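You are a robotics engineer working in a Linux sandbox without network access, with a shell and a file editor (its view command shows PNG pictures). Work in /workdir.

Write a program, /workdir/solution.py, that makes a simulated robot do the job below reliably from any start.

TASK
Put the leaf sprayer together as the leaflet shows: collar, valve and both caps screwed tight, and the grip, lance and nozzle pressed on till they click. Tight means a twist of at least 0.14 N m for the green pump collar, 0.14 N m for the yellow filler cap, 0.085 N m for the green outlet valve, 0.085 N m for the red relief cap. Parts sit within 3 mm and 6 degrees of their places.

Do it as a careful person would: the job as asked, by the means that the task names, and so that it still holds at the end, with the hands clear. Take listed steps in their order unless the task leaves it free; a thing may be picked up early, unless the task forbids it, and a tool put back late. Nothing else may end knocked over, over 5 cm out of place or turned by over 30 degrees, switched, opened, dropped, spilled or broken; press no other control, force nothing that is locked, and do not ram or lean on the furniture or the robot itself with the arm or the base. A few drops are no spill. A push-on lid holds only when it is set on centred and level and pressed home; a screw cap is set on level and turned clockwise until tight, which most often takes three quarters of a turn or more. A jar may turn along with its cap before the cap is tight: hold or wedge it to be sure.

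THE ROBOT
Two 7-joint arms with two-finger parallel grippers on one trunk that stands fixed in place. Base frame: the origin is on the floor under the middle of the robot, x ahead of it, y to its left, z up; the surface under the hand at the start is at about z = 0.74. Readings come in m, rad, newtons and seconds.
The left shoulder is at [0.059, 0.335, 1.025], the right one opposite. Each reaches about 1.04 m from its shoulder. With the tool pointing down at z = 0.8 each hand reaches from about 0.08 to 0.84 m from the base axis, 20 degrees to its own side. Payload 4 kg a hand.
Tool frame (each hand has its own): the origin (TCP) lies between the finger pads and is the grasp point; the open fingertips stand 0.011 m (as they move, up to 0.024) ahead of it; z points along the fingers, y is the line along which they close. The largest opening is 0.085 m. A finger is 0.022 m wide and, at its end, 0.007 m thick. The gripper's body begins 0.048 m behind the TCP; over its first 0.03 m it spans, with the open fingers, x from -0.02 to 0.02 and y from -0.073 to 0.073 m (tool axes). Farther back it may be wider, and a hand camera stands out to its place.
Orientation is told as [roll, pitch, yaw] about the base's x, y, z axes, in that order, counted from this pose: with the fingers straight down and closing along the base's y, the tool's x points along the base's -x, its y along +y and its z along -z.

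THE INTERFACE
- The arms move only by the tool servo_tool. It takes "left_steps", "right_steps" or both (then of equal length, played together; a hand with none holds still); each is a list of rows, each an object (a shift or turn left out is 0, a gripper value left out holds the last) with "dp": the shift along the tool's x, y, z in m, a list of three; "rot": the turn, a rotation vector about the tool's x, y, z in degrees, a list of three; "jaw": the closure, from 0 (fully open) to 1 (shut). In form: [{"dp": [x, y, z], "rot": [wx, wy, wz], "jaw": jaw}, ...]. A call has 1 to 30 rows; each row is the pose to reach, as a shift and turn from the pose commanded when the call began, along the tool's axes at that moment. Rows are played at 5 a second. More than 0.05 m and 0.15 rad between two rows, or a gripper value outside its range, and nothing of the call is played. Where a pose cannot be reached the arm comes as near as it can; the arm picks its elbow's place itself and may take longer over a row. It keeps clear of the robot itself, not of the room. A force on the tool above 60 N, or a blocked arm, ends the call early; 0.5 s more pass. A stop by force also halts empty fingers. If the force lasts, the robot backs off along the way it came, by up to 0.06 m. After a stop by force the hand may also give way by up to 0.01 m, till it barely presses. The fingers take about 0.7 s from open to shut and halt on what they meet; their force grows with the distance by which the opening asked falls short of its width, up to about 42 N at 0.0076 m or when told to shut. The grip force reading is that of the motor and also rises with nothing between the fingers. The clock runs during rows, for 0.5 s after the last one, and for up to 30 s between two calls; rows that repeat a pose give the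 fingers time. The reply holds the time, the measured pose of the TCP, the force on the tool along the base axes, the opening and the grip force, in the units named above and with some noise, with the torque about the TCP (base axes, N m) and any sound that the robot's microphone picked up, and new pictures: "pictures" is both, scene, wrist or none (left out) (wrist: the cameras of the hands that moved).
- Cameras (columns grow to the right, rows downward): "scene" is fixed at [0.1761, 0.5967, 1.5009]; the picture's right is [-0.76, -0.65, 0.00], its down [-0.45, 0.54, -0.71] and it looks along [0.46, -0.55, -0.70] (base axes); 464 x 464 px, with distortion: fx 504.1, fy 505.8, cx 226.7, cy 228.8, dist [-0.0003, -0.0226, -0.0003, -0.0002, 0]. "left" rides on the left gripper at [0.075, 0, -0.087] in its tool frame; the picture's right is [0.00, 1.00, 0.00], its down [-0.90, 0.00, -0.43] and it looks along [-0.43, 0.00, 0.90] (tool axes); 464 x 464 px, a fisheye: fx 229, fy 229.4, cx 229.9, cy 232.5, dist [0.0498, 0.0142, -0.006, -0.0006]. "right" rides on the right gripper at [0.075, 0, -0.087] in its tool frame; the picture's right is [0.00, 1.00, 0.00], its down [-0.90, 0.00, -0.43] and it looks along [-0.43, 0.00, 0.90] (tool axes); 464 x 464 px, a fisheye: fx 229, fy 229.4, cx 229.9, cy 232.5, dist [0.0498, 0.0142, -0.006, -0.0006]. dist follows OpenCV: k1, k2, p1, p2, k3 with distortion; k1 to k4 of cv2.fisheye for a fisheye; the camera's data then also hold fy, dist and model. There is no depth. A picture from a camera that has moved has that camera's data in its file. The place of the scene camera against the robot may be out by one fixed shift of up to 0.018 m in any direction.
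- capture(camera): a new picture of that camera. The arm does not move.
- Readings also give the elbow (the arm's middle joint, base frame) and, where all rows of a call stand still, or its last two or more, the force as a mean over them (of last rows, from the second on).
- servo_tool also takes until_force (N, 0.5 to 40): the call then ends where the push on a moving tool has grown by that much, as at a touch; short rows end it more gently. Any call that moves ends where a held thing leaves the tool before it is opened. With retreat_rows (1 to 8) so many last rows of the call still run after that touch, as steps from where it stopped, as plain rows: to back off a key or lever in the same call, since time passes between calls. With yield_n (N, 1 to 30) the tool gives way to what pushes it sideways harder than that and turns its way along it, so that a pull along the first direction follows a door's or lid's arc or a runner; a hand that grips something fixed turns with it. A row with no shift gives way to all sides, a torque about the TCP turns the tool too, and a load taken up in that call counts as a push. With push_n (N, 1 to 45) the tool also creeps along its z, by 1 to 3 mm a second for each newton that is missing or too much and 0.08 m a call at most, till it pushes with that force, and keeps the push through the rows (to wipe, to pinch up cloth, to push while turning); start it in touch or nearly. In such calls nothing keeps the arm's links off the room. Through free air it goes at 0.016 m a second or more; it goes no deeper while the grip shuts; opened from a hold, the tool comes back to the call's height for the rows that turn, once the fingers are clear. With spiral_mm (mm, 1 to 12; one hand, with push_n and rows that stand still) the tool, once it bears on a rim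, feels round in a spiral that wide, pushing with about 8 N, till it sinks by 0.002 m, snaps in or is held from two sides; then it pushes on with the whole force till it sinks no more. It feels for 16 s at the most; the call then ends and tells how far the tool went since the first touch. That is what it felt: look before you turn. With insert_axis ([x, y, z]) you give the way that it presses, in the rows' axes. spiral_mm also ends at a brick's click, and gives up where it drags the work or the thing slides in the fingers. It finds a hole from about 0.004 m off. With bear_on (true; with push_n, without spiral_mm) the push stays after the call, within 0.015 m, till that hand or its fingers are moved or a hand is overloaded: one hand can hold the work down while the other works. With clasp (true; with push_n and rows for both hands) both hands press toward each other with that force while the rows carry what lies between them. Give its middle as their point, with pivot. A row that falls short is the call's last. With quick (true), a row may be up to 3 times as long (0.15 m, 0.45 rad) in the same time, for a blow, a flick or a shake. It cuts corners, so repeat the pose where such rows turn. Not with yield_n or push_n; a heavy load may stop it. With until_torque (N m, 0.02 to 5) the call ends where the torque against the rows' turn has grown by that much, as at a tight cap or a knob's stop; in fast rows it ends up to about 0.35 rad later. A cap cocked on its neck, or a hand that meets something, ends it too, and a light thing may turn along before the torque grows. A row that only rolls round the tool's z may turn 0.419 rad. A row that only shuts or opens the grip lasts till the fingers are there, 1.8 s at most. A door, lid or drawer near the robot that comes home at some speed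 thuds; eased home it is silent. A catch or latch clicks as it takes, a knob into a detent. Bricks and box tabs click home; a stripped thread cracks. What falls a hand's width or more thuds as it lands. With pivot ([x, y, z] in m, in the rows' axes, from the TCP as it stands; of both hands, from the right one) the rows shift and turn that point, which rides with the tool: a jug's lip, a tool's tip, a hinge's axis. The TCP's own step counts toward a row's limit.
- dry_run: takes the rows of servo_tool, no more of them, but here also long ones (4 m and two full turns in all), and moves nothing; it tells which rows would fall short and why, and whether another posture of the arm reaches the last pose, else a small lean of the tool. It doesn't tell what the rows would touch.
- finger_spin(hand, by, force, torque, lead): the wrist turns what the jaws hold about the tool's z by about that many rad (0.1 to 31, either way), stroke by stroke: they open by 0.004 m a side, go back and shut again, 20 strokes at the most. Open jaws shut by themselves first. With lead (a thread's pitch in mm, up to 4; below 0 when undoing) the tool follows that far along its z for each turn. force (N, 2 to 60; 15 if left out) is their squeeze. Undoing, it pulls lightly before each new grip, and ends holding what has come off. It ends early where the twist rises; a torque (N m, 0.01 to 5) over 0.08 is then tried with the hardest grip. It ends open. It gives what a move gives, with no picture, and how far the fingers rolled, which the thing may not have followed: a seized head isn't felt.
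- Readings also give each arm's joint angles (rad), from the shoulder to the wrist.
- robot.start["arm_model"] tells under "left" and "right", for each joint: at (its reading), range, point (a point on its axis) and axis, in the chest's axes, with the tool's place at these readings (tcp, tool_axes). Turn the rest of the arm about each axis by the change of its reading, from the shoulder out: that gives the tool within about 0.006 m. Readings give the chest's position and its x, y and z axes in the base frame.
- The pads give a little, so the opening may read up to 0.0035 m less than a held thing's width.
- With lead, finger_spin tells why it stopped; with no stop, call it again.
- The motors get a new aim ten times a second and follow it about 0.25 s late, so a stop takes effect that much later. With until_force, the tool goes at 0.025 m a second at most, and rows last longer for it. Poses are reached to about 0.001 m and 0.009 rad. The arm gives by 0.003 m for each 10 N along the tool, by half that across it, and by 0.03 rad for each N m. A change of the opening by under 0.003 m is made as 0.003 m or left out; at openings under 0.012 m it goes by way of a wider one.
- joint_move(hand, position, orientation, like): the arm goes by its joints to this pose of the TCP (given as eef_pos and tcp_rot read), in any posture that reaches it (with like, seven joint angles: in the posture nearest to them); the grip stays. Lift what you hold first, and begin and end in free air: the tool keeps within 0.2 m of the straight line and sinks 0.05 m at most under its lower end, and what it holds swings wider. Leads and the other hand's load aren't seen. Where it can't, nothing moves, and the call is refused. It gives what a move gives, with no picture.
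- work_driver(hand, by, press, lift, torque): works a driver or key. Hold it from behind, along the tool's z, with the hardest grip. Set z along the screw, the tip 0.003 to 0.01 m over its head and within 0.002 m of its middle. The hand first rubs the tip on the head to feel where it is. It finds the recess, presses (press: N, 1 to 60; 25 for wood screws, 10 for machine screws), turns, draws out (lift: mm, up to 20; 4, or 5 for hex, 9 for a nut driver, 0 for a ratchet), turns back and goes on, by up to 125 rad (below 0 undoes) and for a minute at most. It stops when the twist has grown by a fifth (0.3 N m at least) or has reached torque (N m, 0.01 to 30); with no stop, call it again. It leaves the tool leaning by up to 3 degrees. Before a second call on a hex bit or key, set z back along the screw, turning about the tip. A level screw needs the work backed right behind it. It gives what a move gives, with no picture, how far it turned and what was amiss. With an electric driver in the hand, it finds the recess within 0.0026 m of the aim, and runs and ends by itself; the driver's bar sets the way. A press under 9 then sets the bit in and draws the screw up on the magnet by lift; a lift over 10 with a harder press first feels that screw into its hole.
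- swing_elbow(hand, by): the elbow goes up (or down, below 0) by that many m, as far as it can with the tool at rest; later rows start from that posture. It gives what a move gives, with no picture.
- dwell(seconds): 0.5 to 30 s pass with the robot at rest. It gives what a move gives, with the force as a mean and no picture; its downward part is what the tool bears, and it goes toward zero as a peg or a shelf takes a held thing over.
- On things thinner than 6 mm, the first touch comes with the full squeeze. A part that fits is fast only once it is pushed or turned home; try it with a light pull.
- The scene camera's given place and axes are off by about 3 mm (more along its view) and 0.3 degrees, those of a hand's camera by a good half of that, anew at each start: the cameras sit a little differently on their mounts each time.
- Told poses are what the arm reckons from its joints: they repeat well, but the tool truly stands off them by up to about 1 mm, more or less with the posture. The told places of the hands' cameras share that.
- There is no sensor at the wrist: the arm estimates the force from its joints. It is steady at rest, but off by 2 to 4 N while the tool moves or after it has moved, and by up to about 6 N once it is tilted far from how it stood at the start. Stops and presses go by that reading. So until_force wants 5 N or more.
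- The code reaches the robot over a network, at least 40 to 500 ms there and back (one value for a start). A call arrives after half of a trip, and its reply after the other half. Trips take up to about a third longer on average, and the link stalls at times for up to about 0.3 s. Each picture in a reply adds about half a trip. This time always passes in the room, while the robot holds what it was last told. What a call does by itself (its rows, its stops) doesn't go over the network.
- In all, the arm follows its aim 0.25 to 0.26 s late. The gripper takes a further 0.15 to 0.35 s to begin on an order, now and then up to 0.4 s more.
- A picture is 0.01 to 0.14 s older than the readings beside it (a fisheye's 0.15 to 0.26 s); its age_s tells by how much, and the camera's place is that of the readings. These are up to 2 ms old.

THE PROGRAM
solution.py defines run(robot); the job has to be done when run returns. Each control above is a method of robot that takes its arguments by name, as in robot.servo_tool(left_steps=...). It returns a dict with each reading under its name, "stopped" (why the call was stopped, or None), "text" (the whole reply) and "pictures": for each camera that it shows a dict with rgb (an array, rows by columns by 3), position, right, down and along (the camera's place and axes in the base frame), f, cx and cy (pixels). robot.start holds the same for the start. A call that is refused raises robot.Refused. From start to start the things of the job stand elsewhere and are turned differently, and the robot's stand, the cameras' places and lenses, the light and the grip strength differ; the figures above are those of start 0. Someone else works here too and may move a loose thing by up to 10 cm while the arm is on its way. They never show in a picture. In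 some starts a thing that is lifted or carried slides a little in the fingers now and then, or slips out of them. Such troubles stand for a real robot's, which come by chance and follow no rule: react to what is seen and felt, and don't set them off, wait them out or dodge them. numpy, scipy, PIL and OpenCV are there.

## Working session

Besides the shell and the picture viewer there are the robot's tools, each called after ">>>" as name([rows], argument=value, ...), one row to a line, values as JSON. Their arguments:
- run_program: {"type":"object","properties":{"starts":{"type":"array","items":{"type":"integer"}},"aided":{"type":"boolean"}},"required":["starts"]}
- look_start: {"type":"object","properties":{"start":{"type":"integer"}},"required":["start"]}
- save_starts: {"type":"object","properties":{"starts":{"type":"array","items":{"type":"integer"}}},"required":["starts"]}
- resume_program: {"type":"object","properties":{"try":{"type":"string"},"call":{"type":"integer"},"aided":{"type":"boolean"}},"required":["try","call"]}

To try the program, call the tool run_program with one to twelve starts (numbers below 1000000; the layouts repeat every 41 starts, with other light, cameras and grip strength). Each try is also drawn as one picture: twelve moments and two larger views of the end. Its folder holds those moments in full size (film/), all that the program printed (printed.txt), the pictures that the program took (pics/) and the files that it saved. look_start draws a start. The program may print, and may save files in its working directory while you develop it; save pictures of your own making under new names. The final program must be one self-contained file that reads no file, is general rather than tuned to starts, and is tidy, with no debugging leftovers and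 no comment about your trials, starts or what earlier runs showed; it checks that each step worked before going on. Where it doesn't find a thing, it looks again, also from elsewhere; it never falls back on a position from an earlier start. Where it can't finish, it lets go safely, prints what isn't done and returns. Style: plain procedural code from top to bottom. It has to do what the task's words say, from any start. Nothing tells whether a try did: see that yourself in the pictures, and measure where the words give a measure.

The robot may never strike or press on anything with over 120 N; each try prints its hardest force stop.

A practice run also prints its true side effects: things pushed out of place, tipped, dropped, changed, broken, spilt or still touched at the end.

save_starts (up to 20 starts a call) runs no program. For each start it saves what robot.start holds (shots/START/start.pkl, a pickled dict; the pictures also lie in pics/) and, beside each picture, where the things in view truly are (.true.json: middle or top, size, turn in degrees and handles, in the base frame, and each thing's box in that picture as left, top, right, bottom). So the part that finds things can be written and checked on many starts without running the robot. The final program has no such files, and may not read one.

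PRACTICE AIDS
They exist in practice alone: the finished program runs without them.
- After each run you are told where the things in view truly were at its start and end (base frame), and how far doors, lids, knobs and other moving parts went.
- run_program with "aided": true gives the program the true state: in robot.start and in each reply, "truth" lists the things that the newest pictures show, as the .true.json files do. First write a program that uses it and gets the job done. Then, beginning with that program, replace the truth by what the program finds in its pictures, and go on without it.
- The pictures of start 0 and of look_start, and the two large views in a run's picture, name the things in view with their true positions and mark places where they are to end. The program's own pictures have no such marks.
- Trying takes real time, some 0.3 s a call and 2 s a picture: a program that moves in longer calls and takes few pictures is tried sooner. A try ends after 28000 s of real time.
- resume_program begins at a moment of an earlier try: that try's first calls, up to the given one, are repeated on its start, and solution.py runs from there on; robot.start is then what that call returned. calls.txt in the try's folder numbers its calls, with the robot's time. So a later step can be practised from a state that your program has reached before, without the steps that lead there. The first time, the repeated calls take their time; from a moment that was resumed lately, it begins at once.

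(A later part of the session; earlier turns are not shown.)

```bash
cd /workdir && cat > dev/truth.py <<'E'
import json
def truth(s):
    d={}
    for c in ['scene','left','right']:
        for t in json.load(open(f'/workdir/shots/{s}/pics/000_{c}.true.json'))['things']: d[t['name']]=t
    return d
E
cd dev; python3 - <<'E'
from truth import truth
import pickle
T={s:truth(s) for s in list(range(43))+[82]}
names=sorted({n for s in T for n in T[s]})
print(names)
for s in T:
    t=T[s]['sprayer tank']; st=pickle.load(open(f'/workdir/shots/{s}/start.pkl','rb'))
    print(s,t['centre'],t['yaw'],T[s].get('sprayer board',{}).get('centre'),st['pictures']['scene']['position'],st['left_eef_pos'],st['right_eef_pos'],st['chest position'])
for n in names:
    if n in('sprayer tank','sprayer board'):continue
    print(n)
    o=[]
    for s in T:
        if n in T[s]:
            t=T[s][n];k=T[s]['sprayer tank']['centre']
            o.append(f"{s}:({(t['centre'][0]-k[0])*1000:.0f},{(t['centre'][1]-k[1])*1000:.0f},{(t['centre'][2]-.74)*1000:.0f})t{t['tilt']}")
    print('   ',' '.join(o))
E
```

```text
['black pump grip', 'brass lance', 'dip tube', 'filler strainer', 'green outlet valve', 'green pump collar', 'nozzle filter', 'orange nozzle', 'pump barrel', 'pump plunger', 'pump seal', 'red relief cap', 'relief poppet', 'sprayer board', 'sprayer tank', 'valve ball', 'yellow filler cap']
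0 [0.66, -0.125, 0.81] -90.0 None [0.1761 0.5967 1.5009] [0.4753, 0.2631, 1.0617] [0.4967, -0.2226, 1.0343] [-0.0001, 0.0001, 1.0248]
1 [0.61, -0.075, 0.81] -90.0 [0.61, -0.05, 0.759] [ 0.1878 -0.7597  1.3837] [0.4899, 0.236, 1.0534] [0.4319, -0.1584, 1.0763] [0.0001, -0.0002, 1.0248]
2 [0.66, 0.025, 0.81] -90.0 None [0.4098 0.757  1.6056] [0.3877, 0.2474, 1.1205] [0.4546, -0.0683, 1.0731] [-0.0001, 0.0001, 1.0248]
3 [0.66, -0.025, 0.81] -90.0 None [ 0.27   -0.7824  1.4823] [0.4865, 0.2433, 1.0473] [0.4423, -0.1265, 1.0551] [-0.0002, 0.0002, 1.0247]
4 [0.61, -0.075, 0.81] -90.0 None [ 0.0256 -0.7478  1.3933] [0.4787, 0.257, 1.0388] [0.3635, -0.0967, 1.1412] [-0.0001, -0.0, 1.0249]
5 [0.66, -0.075, 0.81] -90.0 None [0.0836 0.9262 1.5831] [0.4209, 0.1839, 1.1176] [0.4419, -0.1276, 1.0933] [0.0, 0.0001, 1.0248]
6 [0.61, -0.075, 0.81] -90.0 None [ 0.1438 -0.8639  1.4681] [0.398, 0.2304, 1.1307] [0.4499, -0.0948, 1.0863] [0.0002, -0.0, 1.0249]
7 [0.71, -0.075, 0.81] -90.0 None [ 0.2093 -0.6068  1.6771] [0.4658, 0.2804, 1.0687] [0.4497, -0.0975, 1.1096] [0.0, 0.0001, 1.0248]
8 [0.61, -0.075, 0.81] -90.0 None [ 0.2216 -0.7893  1.579 ] [0.419, 0.1905, 1.116] [0.4314, -0.1576, 1.0974] [-0.0001, 0.0002, 1.0249]
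9 [0.61, -0.025, 0.81] -90.0 None [ 0.0418 -0.9013  1.6638] [0.4283, 0.3351, 1.0724] [0.4384, -0.1362, 1.0833] [-0.0001, -0.0001, 1.025]
10 [0.61, -0.075, 0.81] -90.0 None [ 0.0594 -0.7739  1.4376] [0.4251, 0.1768, 1.0761] [0.4261, -0.1725, 1.0869] [0.0, -0.0001, 1.0248]
11 [0.61, 0.025, 0.81] -90.0 None [0.1285 0.8851 1.9798] [0.4253, 0.3378, 1.1196] [0.4488, -0.0995, 1.0886] [-0.0, 0.0, 1.0247]
12 [0.66, -0.125, 0.81] -90.0 None [ 0.3344 -0.8168  1.4892] [0.4696, 0.2735, 1.0661] [0.4466, -0.1102, 1.045] [0.0001, 0.0, 1.0249]
13 [0.66, -0.125, 0.81] -90.0 None [ 0.2889 -0.748   1.5559] [0.4127, 0.2017, 1.1351] [0.4315, -0.1584, 1.1281] [-0.0003, 0.0, 1.0247]
14 [0.61, -0.125, 0.81] -90.0 None [0.0609 0.4909 2.0196] [0.4231, 0.1803, 1.0943] [0.4347, -0.1511, 1.05] [-0.0, 0.0, 1.0247]
15 [0.61, -0.175, 0.81] -90.0 None [ 0.0758 -1.0542  1.889 ] [0.4129, 0.2025, 1.0975] [0.4306, -0.1602, 1.1088] [-0.0001, -0.0, 1.025]
16 [0.61, 0.025, 0.81] -90.0 None [0.0522 0.7218 1.4458] [0.4905, 0.3903, 1.066] [0.3733, -0.0447, 1.0929] [-0.0001, -0.0, 1.0246]
17 [0.66, -0.075, 0.81] -90.0 None [ 0.0283 -0.8906  1.6984] [0.4569, 0.2944, 1.0328] [0.443, -0.122, 1.0748] [0.0002, -0.0, 1.0247]
18 [0.61, -0.075, 0.81] -90.0 None [0.1401 0.6517 1.4381] [0.4518, 0.3031, 1.0905] [0.452, -0.0871, 1.035] [-0.0002, 0.0001, 1.0246]
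19 [0.61, -0.075, 0.81] -90.0 None [-0.2429  1.1966  2.0042] [0.4501, 0.3046, 1.1142] [0.4495, -0.0967, 1.0695] [-0.0001, 0.0001, 1.0248]
20 [0.66, 0.025, 0.81] -90.0 None [0.1365 1.0456 1.6328] [0.5401, 0.3999, 1.0404] [0.3761, -0.0124, 1.1147] [0.0001, -0.0001, 1.0249]
21 [0.66, -0.075, 0.81] -90.0 None [ 0.0812 -1.0868  1.689 ] [0.4078, 0.2131, 1.0826] [0.4399, -0.1332, 1.0954] [0.0, 0.0001, 1.0246]
22 [0.61, -0.025, 0.81] -90.0 None [0.1959 1.1269 1.5609] [0.4276, 0.3361, 1.1035] [0.4539, -0.0736, 1.0797] [-0.0002, 0.0002, 1.0247]
23 [0.66, -0.025, 0.81] -90.0 None [ 0.1846 -0.6869  1.4647] [0.5167, 0.3553, 1.0315] [0.45, -0.0936, 1.1055] [-0.0001, -0.0001, 1.0247]
24 [0.66, -0.125, 0.81] -90.0 None [ 0.3005 -0.8399  1.4495] [0.4187, 0.1897, 1.1063] [0.4388, -0.1372, 1.0766] [-0.0, 0.0002, 1.0248]
25 [0.61, -0.075, 0.81] -90.0 None [0.0528 0.9151 1.6945] [0.4137, 0.1989, 1.0754] [0.4184, -0.1908, 1.0725] [-0.0, 0.0, 1.0249]
26 [0.66, -0.125, 0.81] -90.0 None [ 0.1418 -1.0056  1.7915] [0.4595, 0.2909, 1.0687] [0.4359, -0.1449, 1.0911] [0.0001, -0.0001, 1.0248]
27 [0.66, -0.075, 0.81] -90.0 None [0.3005 0.9841 1.709 ] [0.4858, 0.2445, 1.0377] [0.5108, -0.1851, 1.0361] [0.0001, 0.0, 1.0247]
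28 [0.66, -0.125, 0.81] -90.0 None [ 0.3135 -0.3354  1.801 ] [0.4257, 0.1758, 1.0865] [0.4966, -0.2212, 1.0607] [-0.0, -0.0001, 1.0247]
29 [0.61, 0.025, 0.81] -90.0 None [-0.013   0.8705  1.221 ] [0.4682, 0.2766, 1.0494] [0.3734, -0.0433, 1.081] [0.0, 0.0, 1.0247]
30 [0.61, 0.025, 0.81] -90.0 None [0.3599 0.7882 1.5282] [0.4484, 0.3064, 1.0937] [0.4497, -0.0959, 1.0716] [-0.0, -0.0, 1.0249]
31 [0.61, -0.125, 0.81] -90.0 None [ 0.1763 -0.8181  1.4244] [0.4162, 0.1961, 1.1277] [0.4073, -0.2143, 1.0964] [0.0002, -0.0001, 1.0248]
32 [0.66, -0.125, 0.81] -90.0 None [ 0.2718 -0.8201  1.5649] [0.4664, 0.2785, 1.096] [0.4215, -0.1834, 1.0676] [-0.0001, -0.0001, 1.0249]
33 [0.66, -0.175, 0.81] -90.0 None [ 0.2786 -0.2235  1.9933] [0.3358, 0.5455, 1.1362] [0.4676, -0.2768, 1.0454] [0.0, -0.0, 1.0248]
34 [0.61, -0.075, 0.81] -90.0 None [-0.0377 -0.9849  1.6929] [0.3961, 0.2349, 1.1176] [0.4505, -0.0934, 1.0631] [0.0001, 0.0, 1.0247]
35 [0.66, -0.125, 0.81] -90.0 None [ 0.1716 -1.0684  1.6373] [0.4668, 0.2779, 1.0368] [0.4256, -0.1728, 1.1289] [-0.0, 0.0, 1.0248]
36 [0.66, 0.025, 0.81] -90.0 None [0.3158 1.1123 1.6551] [0.5102, 0.3996, 1.0522] [0.4398, -0.1329, 1.08] [-0.0001, 0.0001, 1.0249]
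37 [0.66, -0.125, 0.81] -90.0 None [0.1958 0.6184 1.9594] [0.464, 0.2841, 1.0326] [0.4268, -0.171, 1.0885] [-0.0002, 0.0001, 1.0246]
38 [0.66, -0.025, 0.81] -90.0 None [0.4352 0.6188 1.5847] [0.4544, 0.2983, 1.0678] [0.5047, -0.2025, 1.0352] [0.0, -0.0001, 1.0248]
39 [0.66, -0.125, 0.81] -90.0 None [0.0905 0.5332 2.0412] [0.4252, 0.1744, 1.1284] [0.4893, -0.2369, 1.0511] [0.0001, 0.0001, 1.0248]
40 [0.66, -0.025, 0.81] -90.0 None [0.4288 0.6639 1.6313] [0.4538, 0.2986, 1.1043] [0.4522, -0.0819, 1.1087] [-0.0001, 0.0001, 1.025]
41 [0.66, -0.125, 0.81] -90.0 None [ 0.3197 -0.6877  1.6253] [0.4248, 0.1757, 1.1013] [0.4317, -0.1582, 1.1284] [0.0001, -0.0001, 1.0249]
42 [0.61, -0.075, 0.81] -90.0 None [0.1959 0.6598 1.4192] [0.4138, 0.199, 1.1114] [0.4462, -0.1103, 1.0821] [0.0001, 0.0001, 1.0248]
82 [0.66, -0.125, 0.81] -90.0 None [0.0743 0.5958 1.4202] [0.3952, 0.2353, 1.1353] [0.5104, -0.1856, 1.0401] [-0.0, -0.0, 1.025]
black pump grip
    0:(-18,442,16)t55 2:(8,160,23)t0 3:(124,147,23)t0 4:(10,319,23)t0 5:(123,301,23)t0 6:(-26,295,23)t0 7:(3,479,15)t0 8:(-37,181,23)t0 9:(-24,236,23)t0 10:(-25,195,23)t0 11:(125,77,23)t0 12:(132,349,23)t0 13:(27,214,24)t4 14:(3,262,23)t0 15:(116,475,15)t0 16:(100,130,23)t0 17:(-24,377,23)t0 18:(62,422,23)t0 19:(128,271,23)t0 20:(-5,467,15)t0 21:(-33,161,23)t0 22:(4,183,23)t0 23:(120,279,23)t0 24:(-4,463,15)t0 25:(4,178,23)t0 26:(54,415,23)t0 27:(120,241,23)t0 28:(-20,280,23)t0 29:(-15,187,23)t0 30:(-10,382,23)t0 31:(119,87,23)t0 32:(-3,367,23)t0 33:(118,366,23)t0 34:(-39,326,23)t0 35:(88,446,15)t0 36:(101,89,23)t0 37:(18,348,23)t0 38:(132,84,23)t0 39:(127,415,23)t0 40:(116,292,23)t0 41:(-18,442,16)t55 42:(102,137,23)t0 82:(-17,441,16)t55
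brass lance
    0:(70,365,53)t0 1:(70,365,53)t0 2:(70,365,53)t0 3:(70,365,53)t0 4:(70,365,53)t0 5:(70,365,53)t0 6:(70,365,53)t0 7:(70,365,53)t0 8:(70,365,53)t0 9:(70,365,53)t0 10:(70,365,53)t0 11:(70,365,53)t0 12:(70,365,53)t0 13:(70,365,53)t0 14:(70,365,53)t0 15:(70,365,53)t0 16:(70,365,53)t0 17:(70,365,53)t0 18:(70,365,53)t0 19:(70,365,53)t0 20:(70,365,53)t0 21:(70,365,53)t0 22:(70,365,53)t0 23:(70,365,53)t0 24:(70,365,53)t0 25:(70,365,53)t0 26:(70,365,53)t0 27:(70,365,53)t0 28:(70,365,53)t0 29:(70,365,53)t0 30:(70,365,53)t0 31:(70,365,53)t0 32:(70,365,53)t0 33:(70,365,53)t0 34:(70,365,53)t0 35:(70,365,53)t0 36:(70,365,53)t0 37:(70,365,53)t0 38:(70,365,53)t0 39:(70,365,53)t0 40:(70,365,53)t0 41:(70,365,53)t0 42:(70,365,53)t0 82:(70,365,53)t0
dip tube
    0:(100,-325,62)t0 1:(100,-325,62)t0 2:(100,-325,62)t0 3:(100,-325,62)t0 4:(100,-325,62)t0 5:(100,-325,62)t0 6:(100,-325,62)t0 7:(100,-325,62)t0 8:(100,-325,62)t0 9:(100,-325,62)t0 10:(100,-325,62)t0 11:(100,-325,62)t0 12:(100,-325,62)t0 13:(100,-325,62)t0 14:(100,-325,62)t0 15:(100,-325,62)t0 16:(100,-325,62)t0 17:(100,-325,62)t0 18:(100,-325,62)t0 19:(100,-325,62)t0 20:(100,-325,62)t0 21:(100,-325,62)t0 22:(100,-325,62)t0 23:(100,-325,62)t0 24:(100,-325,62)t0 25:(100,-325,62)t0 26:(100,-325,62)t0 27:(100,-325,62)t0 28:(100,-325,62)t0 29:(100,-325,62)t0 30:(100,-325,62)t0 31:(100,-325,62)t0 32:(100,-325,62)t0 33:(100,-325,62)t0 34:(100,-325,62)t0 35:(100,-325,62)t0 36:(100,-325,62)t0 37:(100,-325,62)t0 38:(100,-325,62)t0 39:(100,-325,62)t0 40:(100,-325,62)t0 41:(100,-325,62)t0 42:(100,-325,62)t0 82:(100,-325,62)t0
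filler strainer
    0:(136,-83,35)t0 1:(244,-41,26)t0 2:(145,-20,35)t0 3:(111,15,35)t0 4:(125,-226,35)t0 5:(225,-117,26)t0 6:(101,-241,35)t0 7:(57,-241,35)t0 8:(91,-443,22)t83 9:(174,-223,26)t0 10:(198,-364,26)t0 11:(102,-226,35)t0 12:(209,-143,23)t83 13:(202,-168,23)t83 14:(250,-273,26)t0 15:(118,-438,22)t83 16:(125,-260,35)t0 17:(206,-37,22)t83 18:(242,-236,26)t0 19:(79,-430,22)t83 20:(211,-165,26)t0 21:(101,-416,26)t0 22:(211,-232,26)t0 23:(114,-249,35)t0 24:(201,-129,22)t83 25:(170,-249,26)t0 26:(200,-51,22)t83 27:(149,-266,35)t0 28:(201,-214,26)t0 29:(209,-176,22)t83 30:(171,-207,26)t0 31:(118,-89,35)t0 32:(111,-46,35)t0 33:(173,-232,26)t0 34:(222,-67,26)t0 35:(207,-264,22)t83 36:(122,-96,35)t0 37:(115,15,35)t0 38:(49,-246,35)t0 39:(202,-346,23)t83 40:(175,-120,26)t0 41:(136,-83,35)t0 42:(244,-42,26)t0 82:(136,-83,35)t0
green outlet valve
    0:(-176,-299,13)t94 1:(-100,-131,22)t95 2:(-171,-201,17)t106 3:(-176,-243,13)t94 4:(-133,-97,22)t95 5:(-175,-258,13)t94 6:(-182,-329,13)t94 7:(-124,-242,23)t95 8:(-116,-400,13)t94 9:(-180,-121,13)t94 10:(-135,-108,22)t95 11:(-124,-174,22)t95 12:(-199,-292,13)t94 13:(-171,-190,18)t84 14:(-117,-356,22)t95 15:(-242,-246,13)t95 16:(-163,-297,19)t80 17:(-158,-76,18)t110 18:(-122,-340,22)t95 19:(-123,-149,22)t95 20:(-124,-125,22)t95 21:(-125,-364,22)t94 22:(-142,-280,22)t95 23:(-76,-392,13)t94 24:(-127,-150,22)t95 25:(-186,-291,13)t94 26:(-186,-56,16)t94 27:(-109,-347,22)t95 28:(-172,-199,13)t94 29:(-170,-95,17)t106 30:(-166,-231,14)t95 31:(-139,-184,22)t96 32:(-91,-149,22)t95 33:(-206,-114,13)t94 34:(-131,-290,22)t95 35:(-100,-84,22)t95 36:(-170,-341,13)t95 37:(-116,-316,22)t95 38:(-197,-163,13)t94 39:(-173,-314,16)t84 40:(-167,-284,15)t94 41:(-176,-299,13)t94 42:(-100,-131,22)t95 82:(-177,-299,13)t94
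green pump collar
    0:(1,211,25)t0 1:(-1,297,25)t0 2:(-30,254,25)t0 3:(-26,177,25)t0 4:(-3,398,25)t0 5:(2,229,25)t0 6:(5,380,25)t0 7:(-10,207,25)t0 8:(-17,291,25)t0 9:(113,42,25)t0 10:(-37,305,25)t0 11:(-21,432,24)t19 12:(-15,182,25)t0 13:(14,384,25)t0 14:(52,476,17)t0 15:(-19,407,25)t0 16:(-33,424,25)t0 17:(-38,302,25)t0 18:(-17,439,23)t14 19:(-2,289,25)t0 20:(-20,313,25)t0 21:(-40,453,17)t0 22:(-22,462,17)t0 23:(-1,272,25)t0 24:(90,435,23)t16 25:(-18,419,25)t0 26:(112,139,25)t0 27:(-20,304,25)t0 28:(123,397,25)t0 29:(103,175,25)t0 30:(95,452,17)t0 31:(63,465,17)t0 32:(49,446,22)t12 33:(-25,275,25)t0 34:(22,447,21)t12 35:(4,346,25)t0 36:(12,167,25)t0 37:(81,459,17)t0 38:(-25,275,25)t0 39:(-25,444,22)t12 40:(-31,318,25)t0 41:(1,211,25)t0 42:(-1,297,25)t0 82:(1,211,25)t0
nozzle filter
    0:(-170,-140,9)t0 1:(-118,-223,18)t0 2:(-221,-105,9)t0 3:(-171,-330,9)t0 4:(-116,-240,18)t0 5:(-113,-114,18)t0 6:(-173,-200,9)t0 7:(-199,-81,9)t0 8:(-170,-176,9)t0 9:(-101,-312,18)t0 10:(-58,-306,18)t0 11:(-130,-267,18)t0 12:(-214,-112,9)t0 13:(-93,-127,18)t0 14:(-82,-219,18)t0 15:(-143,-266,18)t0 16:(-125,-410,9)t0 17:(-63,-265,18)t0 18:(-189,-282,9)t180 19:(-244,-145,9)t0 20:(-127,-366,18)t0 21:(-174,-144,9)t0 22:(-256,-63,9)t0 23:(-117,-294,18)t0 24:(-146,-196,18)t0 25:(-170,-248,9)t0 26:(-135,-190,18)t0 27:(-171,-406,9)t0 28:(-82,-183,18)t0 29:(-132,-373,18)t0 30:(-118,-306,18)t0 31:(-254,-194,9)t0 32:(-200,-103,9)t0 33:(-91,-333,18)t0 34:(-173,-245,9)t0 35:(-146,-144,18)t0 36:(-120,-367,18)t0 37:(-108,-87,18)t0 38:(-148,-296,18)t0 39:(-62,-175,18)t0 40:(-99,-298,18)t0 41:(-170,-140,9)t0 42:(-118,-223,18)t0 82:(-170,-140,9)t0
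orange nozzle
    0:(-32,-185,26)t0 1:(16,-232,19)t90 2:(-16,-185,19)t90 3:(-55,-302,19)t90 4:(24,-410,10)t90 5:(3,-177,19)t90 6:(17,-326,19)t90 7:(31,-428,10)t90 8:(25,-392,14)t108 9:(12,-352,19)t90 10:(29,-177,19)t90 11:(-32,-185,26)t0 12:(-32,-185,26)t0 13:(20,-360,19)t90 14:(15,-195,19)t90 15:(-28,-283,19)t90 16:(-19,-269,19)t90 17:(23,-188,19)t90 18:(-11,-261,19)t90 19:(-32,-185,26)t0 20:(15,-252,19)t90 21:(7,-391,12)t73 22:(22,-268,19)t90 23:(-55,-196,19)t90 24:(-32,-185,26)t0 25:(1,-398,10)t90 26:(-7,-227,19)t90 27:(28,-349,19)t90 28:(-32,-185,26)t0 29:(-20,-219,19)t90 30:(-44,-218,19)t90 31:(28,-186,19)t90 32:(-47,-287,19)t90 33:(-17,-260,19)t90 34:(-43,-243,19)t90 35:(0,-160,19)t90 36:(-47,-397,10)t90 37:(-50,-219,19)t90 38:(-53,-211,19)t90 39:(-9,-171,19)t90 40:(-32,-185,26)t0 41:(-32,-185,26)t0 42:(16,-232,19)t90 82:(-32,-185,26)t0
pump barrel
    0:(71,459,48)t0 1:(128,225,57)t0 2:(7,460,48)t0 3:(121,416,57)t0 4:(60,205,57)t0 5:(4,417,57)t0 6:(60,205,57)t0 7:(-19,322,57)t0 8:(82,417,57)t0 9:(53,476,17)t86 10:(-50,478,18)t85 11:(113,470,48)t0 12:(-10,414,57)t0 13:(115,64,57)t0 14:(106,284,57)t0 15:(120,58,57)t0 16:(122,242,57)t0 17:(113,424,57)t0 18:(131,97,57)t0 19:(47,474,18)t85 20:(114,203,57)t0 21:(116,45,57)t0 22:(120,353,57)t0 23:(114,414,57)t0 24:(105,42,57)t0 25:(-36,339,57)t0 26:(94,233,57)t0 27:(63,410,57)t0 28:(6,350,57)t0 29:(112,474,17)t86 30:(127,165,57)t0 31:(87,165,57)t0 32:(126,186,57)t0 33:(25,466,48)t0 34:(69,480,18)t85 35:(118,194,57)t0 36:(102,206,57)t0 37:(-32,451,48)t0 38:(14,384,57)t0 39:(-29,282,57)t0 40:(121,375,57)t0 41:(71,459,48)t0 42:(128,225,57)t0 82:(71,458,48)t0
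pump plunger
    0:(60,285,63)t0 1:(60,285,63)t0 2:(60,285,63)t0 3:(60,285,63)t0 4:(60,285,63)t0 5:(60,285,63)t0 6:(60,285,63)t0 7:(60,285,63)t0 8:(60,285,63)t0 9:(60,285,63)t0 10:(60,285,63)t0 11:(60,285,63)t0 12:(60,285,63)t0 13:(60,285,63)t0 14:(60,285,63)t0 15:(60,285,63)t0 16:(60,285,63)t0 17:(60,285,63)t0 18:(60,285,63)t0 19:(60,285,63)t0 20:(60,285,63)t0 21:(60,285,63)t0 22:(60,285,63)t0 23:(60,285,63)t0 24:(60,285,63)t0 25:(60,285,63)t0 26:(60,285,63)t0 27:(60,285,63)t0 28:(60,285,63)t0 29:(60,285,63)t0 30:(60,285,63)t0 31:(60,285,63)t0 32:(60,285,63)t0 33:(60,285,63)t0 34:(60,285,63)t0 35:(60,285,63)t0 36:(60,285,63)t0 37:(60,285,63)t0 38:(60,285,63)t0 39:(60,285,63)t0 40:(60,285,63)t0 41:(60,285,63)t0 42:(60,285,63)t0 82:(60,285,63)t0
pump seal
    0:(-170,-3,9)t13 1:(-153,159,12)t24 2:(-217,-22,4)t0 3:(-161,164,10)t17 4:(-145,-12,13)t0 5:(-102,30,13)t0 6:(-142,187,13)t0 7:(-218,41,4)t0 8:(-125,39,13)t0 9:(-143,147,13)t0 10:(-158,137,10)t19 11:(-240,-6,4)t0 12:(-145,167,13)t0 13:(-163,40,9)t15 14:(-168,133,9)t13 15:(-160,179,10)t17 16:(-84,178,13)t0 17:(-192,78,4)t0 18:(-155,67,11)t22 19:(-162,128,10)t16 20:(-128,136,13)t0 21:(-145,141,13)t0 22:(-133,-47,13)t0 23:(-130,175,13)t0 24:(-124,-56,13)t0 25:(-170,5,9)t13 26:(-100,195,13)t0 27:(-122,6,13)t0 28:(-115,76,13)t0 29:(-174,191,4)t0 30:(-131,65,13)t0 31:(-155,17,11)t21 32:(-204,67,4)t0 33:(-102,-20,13)t0 34:(-163,144,10)t16 35:(-107,63,13)t0 36:(-119,115,13)t0 37:(-71,166,13)t0 38:(-109,117,13)t0 39:(-238,-9,4)t0 40:(-215,90,4)t0 41:(-170,-3,9)t13 42:(-153,159,12)t24 82:(-170,-3,9)t13
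red relief cap
    0:(-89,-356,23)t0 1:(-184,-325,14)t90 2:(-147,-305,23)t0 3:(-90,-389,14)t0 4:(-103,-152,23)t0 5:(-137,-410,14)t0 6:(-122,-331,23)t0 7:(-172,-159,14)t0 8:(-61,-194,23)t0 9:(-171,-250,15)t90 10:(-100,-410,14)t90 11:(-224,-128,14)t0 12:(-116,-326,23)t0 13:(-201,-138,14)t0 14:(-80,-424,14)t0 15:(-147,-333,23)t0 16:(-77,-178,23)t0 17:(-91,-160,23)t0 18:(-84,-213,23)t0 19:(-60,-257,23)t0 20:(-114,-316,23)t0 21:(-105,-97,23)t0 22:(-119,-412,15)t90 23:(-125,-179,23)t0 24:(-106,-414,14)t0 25:(-98,-416,14)t0 26:(-230,-120,14)t0 27:(-122,-138,23)t0 28:(-100,-298,23)t0 29:(-163,-285,19)t24 30:(-196,-90,14)t0 31:(-83,-199,23)t0 32:(-161,-414,14)t0 33:(-89,-418,15)t90 34:(-101,-158,23)t0 35:(-263,-174,14)t0 36:(-95,-135,23)t0 37:(-224,-224,14)t0 38:(-67,-298,23)t0 39:(-147,-419,14)t0 40:(-57,-360,23)t0 41:(-89,-356,23)t0 42:(-184,-325,14)t90 82:(-89,-356,23)t0
relief poppet
    0:(-149,448,14)t0 1:(-114,293,23)t0 2:(-145,395,23)t0 3:(-107,419,23)t0 4:(-202,244,14)t0 5:(-100,408,23)t0 6:(-149,383,23)t0 7:(-104,298,23)t0 8:(-163,294,14)t0 9:(-225,255,14)t0 10:(-67,404,23)t0 11:(-228,230,14)t0 12:(-68,288,23)t0 13:(-75,285,23)t0 14:(-91,361,23)t0 15:(-216,263,14)t0 16:(-138,292,23)t0 17:(-128,351,23)t0 18:(-88,326,23)t0 19:(-144,309,23)t0 20:(-87,448,14)t0 21:(-223,223,14)t0 22:(-85,295,23)t0 23:(-81,238,23)t0 24:(-100,276,23)t0 25:(-123,345,23)t0 26:(-81,383,23)t0 27:(-196,236,14)t0 28:(-224,231,14)t0 29:(-95,343,23)t0 30:(-174,274,14)t0 31:(-83,395,23)t0 32:(-74,396,23)t0 33:(-84,399,23)t0 34:(-193,281,14)t0 35:(-89,397,23)t0 36:(-135,277,23)t0 37:(-134,320,23)t0 38:(-167,324,14)t0 39:(-138,396,23)t0 40:(-122,267,23)t0 41:(-149,448,14)t0 42:(-114,293,23)t0 82:(-149,448,14)t0
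valve ball
    0:(-191,276,9)t0 1:(-171,278,9)t0 2:(-193,268,9)t0 3:(-133,355,18)t0 4:(-144,353,18)t0 5:(-176,248,9)t0 6:(-76,234,18)t0 7:(-239,255,9)t0 8:(-137,369,18)t0 9:(-287,231,9)t0 10:(-108,310,18)t0 11:(-174,292,9)t0 12:(-73,399,18)t0 13:(-194,226,9)t0 14:(-135,329,18)t0 15:(-82,261,18)t1 16:(-211,367,9)t29 17:(-184,247,9)t0 18:(-171,328,9)t0 19:(-168,247,9)t0 20:(-72,384,18)t0 21:(-91,241,18)t0 22:(-221,227,9)t0 23:(-133,269,18)t0 24:(-110,313,18)t0 25:(-150,449,9)t0 26:(-285,247,9)t88 27:(-94,326,18)t0 28:(-114,346,18)t0 29:(-199,299,9)t0 30:(-102,240,18)t0 31:(-140,381,18)t0 32:(-147,361,18)t0 33:(-109,301,18)t0 34:(-113,388,18)t0 35:(-122,323,18)t0 36:(-81,299,18)t0 37:(-132,371,18)t0 38:(-110,378,18)t0 39:(-104,444,9)t0 40:(-171,335,9)t0 41:(-191,276,9)t0 42:(-171,278,9)t0 82:(-191,276,9)t0
yellow filler cap
    0:(20,-275,22)t0 1:(20,-310,22)t0 2:(23,-362,22)t0 3:(3,-384,21)t15 4:(3,-229,22)t0 5:(-40,-332,22)t0 6:(21,-421,14)t0 7:(29,-343,22)t0 8:(14,-307,22)t0 9:(16,-265,22)t0 10:(20,-275,22)t0 11:(85,-422,14)t0 12:(-24,-257,22)t0 13:(20,-168,22)t0 14:(14,-422,14)t0 15:(22,-390,19)t13 16:(12,-344,22)t0 17:(20,-275,22)t0 18:(-11,-424,14)t0 19:(-3,-397,19)t11 20:(-31,-422,14)t0 21:(-51,-271,22)t0 22:(-23,-371,22)t0 23:(-16,-300,22)t0 24:(-19,-398,19)t11 25:(-38,-317,22)t0 26:(9,-387,20)t14 27:(20,-275,22)t0 28:(-24,-336,22)t0 29:(104,-423,14)t0 30:(2,-424,14)t0 31:(-8,-309,22)t0 32:(-1,-419,14)t0 33:(11,-421,14)t0 34:(15,-423,14)t0 35:(27,-290,22)t0 36:(18,-307,22)t0 37:(-3,-343,22)t0 38:(16,-353,22)t0 39:(20,-275,22)t0 40:(4,-247,22)t0 41:(20,-275,22)t0 42:(20,-310,22)t0 82:(20,-275,22)t0
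```

```bash
cd /workdir && python3 - <<'E'
import cv2,numpy as np
for k,ss in enumerate([range(1,13),range(13,25),range(25,37)]):
    ims=[cv2.imread(f'shots/{s}/pics/000_scene.png') for s in ss]
    for s,im in zip(ss,ims): cv2.putText(im,str(s),(5,20),0,0.7,(255,0,255),2)
    cv2.imwrite(f'dev/m{k}.png',np.vstack([np.hstack(ims[i*4:i*4+4]) for i in range(3)]))
E
```

```text
(no output)
```

View /workdir/dev/m0.png

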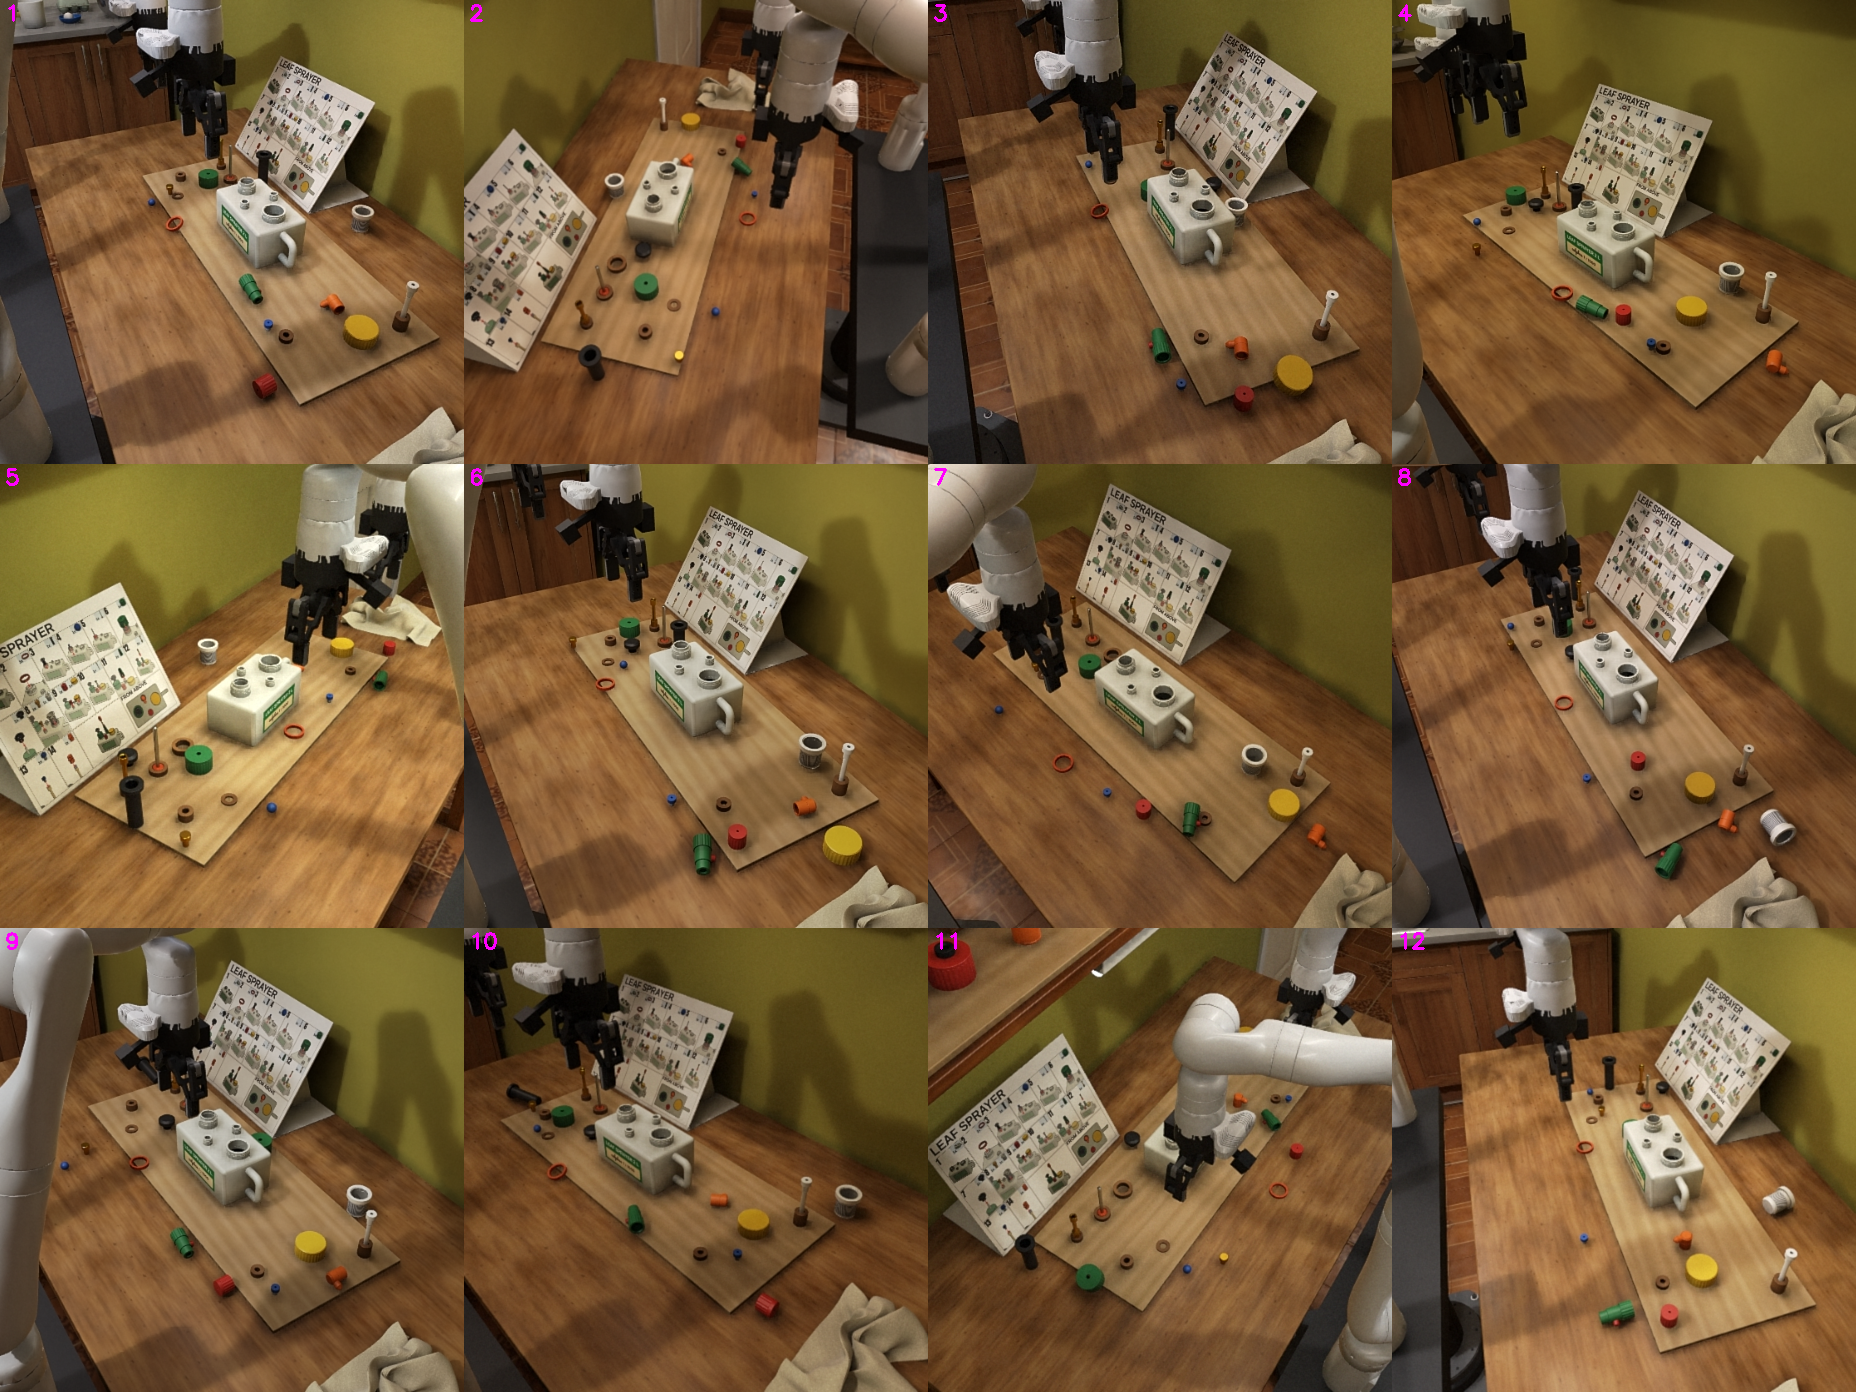

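```bash
cd /workdir/dev && cat > cam.py <<'E'
import numpy as np, json, cv2, pickle
def load(base):
    p=json.load(open(base+'.json')); p['rgb']=cv2.imread(base+'.png')[:,:,::-1].copy()
    for k in('position','right','down','along','dist'): p[k]=np.array(p[k],float)
    return p
def start(s): return pickle.load(open(f'/workdir/shots/{s}/start.pkl','rb'))
def axes(p): return np.array([p['right'],p['down'],p['along']],float)
def project(p,X):
    c=(np.asarray(X,float)-p['position'])@axes(p).T
    k=p['dist']
    if p['model']=='fisheye':
        r=np.hypot(c[...,0],c[...,1])+1e-12; th=np.arctan2(r,c[...,2]); t2=th*th
        d=th*(1+t2*(k[0]+t2*(k[1]+t2*(k[2]+t2*k[3]))))/r
        x,y=c[...,0]*d,c[...,1]*d
    else:
        a,b=c[...,0]/c[...,2],c[...,1]/c[...,2]; r2=a*a+b*b; g=1+r2*(k[0]+r2*(k[1]+r2*k[4]))
        x=a*g+2*k[2]*a*b+k[3]*(r2+2*a*a); y=b*g+k[2]*(r2+2*b*b)+2*k[3]*a*b
    return np.stack([p['f']*x+p['cx'],p['fy']*y+p['cy']],-1)
def rays(p,uv):
    uv=np.asarray(uv,float); x=(uv[...,0]-p['cx'])/p['f']; y=(uv[...,1]-p['cy'])/p['fy']; k=p['dist']
    if p['model']=='fisheye':
        d=np.hypot(x,y)+1e-12; th=d.copy()
        for _ in range(12):
            t2=th*th; th=d/(1+t2*(k[0]+t2*(k[1]+t2*(k[2]+t2*k[3]))))
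        c=np.stack([x/d*np.sin(th),y/d*np.sin(th),np.cos(th)],-1)
    else:
        a,b=x,y
        for _ in range(8):
            r2=a*a+b*b; g=1+r2*(k[0]+r2*(k[1]+r2*k[4]))
            a,b=(x-2*k[2]*a*b-k[3]*(r2+2*a*a))/g,(y-k[2]*(r2+2*b*b)-2*k[3]*a*b)/g
        c=np.stack([a,b,np.ones_like(a)],-1); c/=np.linalg.norm(c,axis=-1,keepdims=True)
    return c@axes(p)
def tri(os,ds):
    A=np.zeros((3,3));b=np.zeros(3)
    for o,d in zip(os,ds):
        M=np.eye(3)-np.outer(d,d);A+=M;b+=M@o
    return np.linalg.solve(A,b)
def onz(p,uv,z):
    d=rays(p,uv); return p['position']+d*((z-p['position'][2])/d[...,2])[...,None]
E
python3 - <<'E'
from cam import *
from truth import truth
# leaflet corners TL,TR,BR,BL read off the montage
obs={1:dict(TL=(279,57),TR=(375,100),BR=(311,211)),4:dict(TL=(208,84),TR=(320,120),BR=(272,235)),5:dict(TR=(120,119),BR=(180,244),BL=(41,349)),7:dict(TL=(182,20),TR=(303,84),BR=(253,200),BL=(148,124)),11:dict(TL=(1,217),TR=(134,106),BR=(193,218),BL=(73,327))}
for k in['TL','TR','BR','BL']:
    os,ds=[],[]
    for s in obs:
        if k in obs[s]:
            p=start(s)['pictures']['scene'];t=np.array(truth(s)['sprayer tank']['centre']);t[2]=0
            os.append(p['position']-t);ds.append(rays(p,obs[s][k]))
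    print(k,tri(os,ds).round(3))
E
```

```text
TL [0.321 0.473 1.01 ]
TR [0.33  0.067 1.005]
BR [0.182 0.072 0.732]
BL [0.166 0.5   0.76 ]
```

```bash
cd /workdir && cat > dev/lib0.py <<'E'
import numpy as np, json, cv2, time
from scipy.spatial.transform import Rotation as Rot
R0=np.diag([-1.,1.,-1.])
def rpy(r,p,y): return Rot.from_euler('xyz',[r,p,y],degrees=True).as_matrix()@R0
S={}
def note(r): S['r']=r; return r
def meas(h,r=None):
    r=r or S['r']
    return np.array(r[h+'_eef_pos']),Rot.from_euler('xyz',r[h+'_tcp_rot']).as_matrix()@R0
def rows_to(h,p,R,jaw=None,step=0.045,astep=8):
    p0,Q=meas(h); d=Q.T@(np.array(p)-p0); w=Rot.from_matrix(Q.T@R).as_rotvec(degrees=True)
    n=max(1,int(np.ceil(max(np.linalg.norm(d)/step,np.linalg.norm(w)/astep))))
    rows=[{'dp':(d*k/n).tolist(),'rot':(w*k/n).tolist()} for k in range(1,n+1)]
    if jaw is not None:
        for r in rows: r['jaw']=jaw
    return rows
def move(robot,h,p,R,jaw=None,**kw):
    while True:
        rows=rows_to(h,p,R,jaw)
        r=note(robot.servo_tool(**{h+'_steps':rows[:30]},**kw))
        if len(rows)<=30: break
    q,Q=meas(h)
    print(h,'err',((q-p)*1000).round(1),np.round(Rot.from_matrix(Q.T@R).magnitude()*57.3,2),r['stopped'],r['time'])
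    return r
E
cat dev/lib0.py > solution.py; cat >> solution.py <<'E'
def run(robot):
    note(robot.start)
    T={t['name']:t for t in robot.start['truth']}
    print(robot.start['truth'][0])
    k=np.array(T['sprayer tank']['centre']);k[2]=0
    n=np.array([-0.877,0,0.48]); u=np.array([0.48,0,0.877])
    first=True
    for v,ys in ((0.235,(0.42,0.32,0.22,0.12)),(0.17,(0.12,0.22,0.32,0.42)),(0.09,(0.42,0.32,0.22,0.12))):
        for y in ys:
            c=k+np.array([0.18,y,0.745])+u*v
            R=rpy(0,-55 if v>0.2 else (-45 if v>0.1 else -25),0)
            d=R@np.array([-0.1,0,1.0]); d/=np.linalg.norm(d)
            cam=c-d*(0.135 if v>0.1 else 0.16)
            p=cam-R@np.array([0.075,0,-0.087])
            r=move(robot,'left',p,R)
            if first: print(r['text']); first=False
            r=robot.capture(camera='left')
    print(r['text'], r.keys())
    print(robot.dry_run(left_steps=[{'dp':[0,0,-0.1]},{'dp':[0,0,1.0]}]))
E
```

```text
(no output)
```

>>> run_program(starts=[1], aided=true)

```text
start 1: the program ran to its end; ended at 33 s after 25 calls; force stops 0; side effects: none; picture: runs/004_start1/film.png
truly, at the start (base frame, m): pump seal middle [0.457, 0.084, 0.752], turned -143.0 degrees; pump barrel middle [0.738, 0.15, 0.797], turned -102.0 degrees; valve ball middle [0.439, 0.203, 0.749], turned -43.0 degrees; pump plunger middle [0.67, 0.21, 0.803], turned -90.0 degrees; filler strainer middle [0.854, -0.116, 0.766], turned -158.0 degrees; dip tube middle [0.71, -0.4, 0.802], turned -90.0 degrees; nozzle filter middle [0.492, -0.298, 0.758], turned 61.0 degrees; relief poppet middle [0.496, 0.218, 0.763], turned -113.0 degrees; green pump collar middle [0.609, 0.222, 0.765], turned -143.0 degrees; yellow filler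 cap middle [0.63, -0.385, 0.762], turned 139.0 degrees; green outlet valve middle [0.51, -0.206, 0.762], turned -13.0 degrees; brass lance middle [0.68, 0.29, 0.793], turned -90.0 degrees; orange nozzle middle [0.626, -0.307, 0.759], turned 171.0 degrees; red relief cap middle [0.426, -0.4, 0.754], turned 96.0 degrees; sprayer tank middle [0.61, -0.075, 0.81], turned -90.0 degrees; sprayer board middle [0.61, -0.05, 0.759], turned -90.0 degrees
truly, at the end (base frame, m): pump seal middle [0.457, 0.084, 0.752], turned -143.0 degrees; pump barrel middle [0.738, 0.15, 0.797], turned -102.0 degrees; valve ball middle [0.439, 0.203, 0.749], turned -43.0 degrees; pump plunger middle [0.67, 0.21, 0.803], turned -90.0 degrees; filler strainer middle [0.854, -0.116, 0.766], turned -158.0 degrees; dip tube middle [0.71, -0.4, 0.802], turned -90.0 degrees; nozzle filter middle [0.492, -0.298, 0.758], turned 61.0 degrees; relief poppet middle [0.496, 0.218, 0.763], turned -113.0 degrees; green pump collar middle [0.609, 0.222, 0.765], turned -143.0 degrees; black pump grip middle [0.712, 0.062, 0.763], turned -51.0 degrees; yellow filler cap middle [0.63, -0.385, 0.762], turned 139.0 degrees; green outlet valve middle [0.51, -0.206, 0.762], turned -13.0 degrees; brass lance middle [0.68, 0.29, 0.793], turned -90.0 degrees; orange nozzle middle [0.626, -0.307, 0.759], turned 171.0 degrees; red relief cap middle [0.426, -0.4, 0.754], turned 96.0 degrees; sprayer leaflet middle [0.877, 0.197, 0.873], turned -91.0 degrees
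t': 'row 2 (row 2: joint 4 at its end (1 is at the shoulder); short by 0.98 m and 0.0 rad; no clear posture reaches the last pose from here)', 'truth': [{'name': 'pump seal', 'centre': [0.457, 0.084, 0.752], 'size': [0.043, 0.043, 0.008], 'yaw': -143.0, 'tilt': 24, 'foot_top_z': [0.736, 0.768]}, {'name': 'pump barrel', 'centre': [0.738, 0.15, 0.797], 'size': [0.042, 0.042, 0.096], 'yaw': -102.0, 'tilt': 0, 'foot_top_z': [0.749, 0.845]}, {'name': 'valve ball', 'centre': [0.439, 0.203, 0.749], 'size': [0.019, 0.019, 0.019], 'yaw': -43.0, 'tilt': 0, 'foot_top_z': [0.74, 0.759]}, {'name': 'pump plunger', 'centre': [0.67, 0.21, 0.803], 'size': [0.021, 0.021, 0.109], 'yaw': -90.0, 'tilt': 0, 'foot_top_z': [0.749, 0.858]}, {'name': 'filler strainer', 'centre': [0.854, -0.116, 0.766], 'size': [0.05, 0.05, 0.052], 'yaw': -158.0, 'tilt': 0, 'foot_top_z': [0.74, 0.792]}, {'name': 'dip tube', 'centre': [0.71, -0.4, 0.802], 'size': [0.019, 0.019, 0.106], 'yaw': -90.0, 'tilt': 0, 'foot_top_z': [0.749, 0.855]}, {'name': 'nozzle filter', 'centre': [0.492, -0.298, 0.758], 'size': [0.016, 0.016, 0.019], 'yaw': 61.0, 'tilt': 0, 'foot_top_z': [0.749, 0.768]}, {'name': 'relief poppet', 'centre': [0.496, 0.218, 0.763], 'size': [0.019, 0.019, 0.028], 'yaw': -113.0, 'tilt': 0, 'foot_top_z': [0.749, 0.777]}, {'name': 'green pump collar', 'centre': [0.609, 0.222, 0.765], 'size': [0.054, 0.054, 0.033], 'yaw': -143.0, 'tilt': 0, 'foot_top_z': [0.749, 0.782]}, {'name': 'black pump grip', 'centre': [0.712, 0.062, 0.763], 'size': [0.04, 0.04, 0.029], 'yaw': -51.0, 'tilt': 0, 'foot_top_z': [0.749, 0.778]}, {'name': 'yellow filler cap', 'centre': [0.63, -0.385, 0.762], 'size': [0.059, 0.059, 0.027], 'yaw': 139.0, 'tilt': 0, 'foot_top_z': [0.749, 0.776]}, {'name': 'green outlet valve', 'centre': [0.51, -0.206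, 0.762], 'size': [0.03, 0.035, 0.059], 'yaw': -13.0, 'tilt': 95, 'foot_top_z': [0.738, 0.786]}, {'name': 'brass lance', 'centre': [0.68, 0.29, 0.793], 'size': [0.018, 0.018, 0.089], 'yaw': -90.0, 'tilt': 0, 'foot_top_z': [0.749, 0.838]}, {'name': 'orange nozzle', 'centre': [0.626, -0.307, 0.759], 'size': [0.024, 0.038, 0.034], 'yaw': 171.0, 'tilt': 90, 'foot_top_z': [0.743, 0.776]}, {'name': 'red relief cap', 'centre': [0.426, -0.4, 0.754], 'size': [0.03, 0.03, 0.028], 'yaw': 96.0, 'tilt': 90, 'foot_top_z': [0.736, 0.773]}, {'name': 'sprayer leaflet', 'centre': [0.877, 0.197, 0.873], 'size': [0.42, 0.193, 0.265], 'yaw': -91.0, 'tilt': 0, 'foot_top_z': [0.74, 1.005]}], 'pictures': {}}
```

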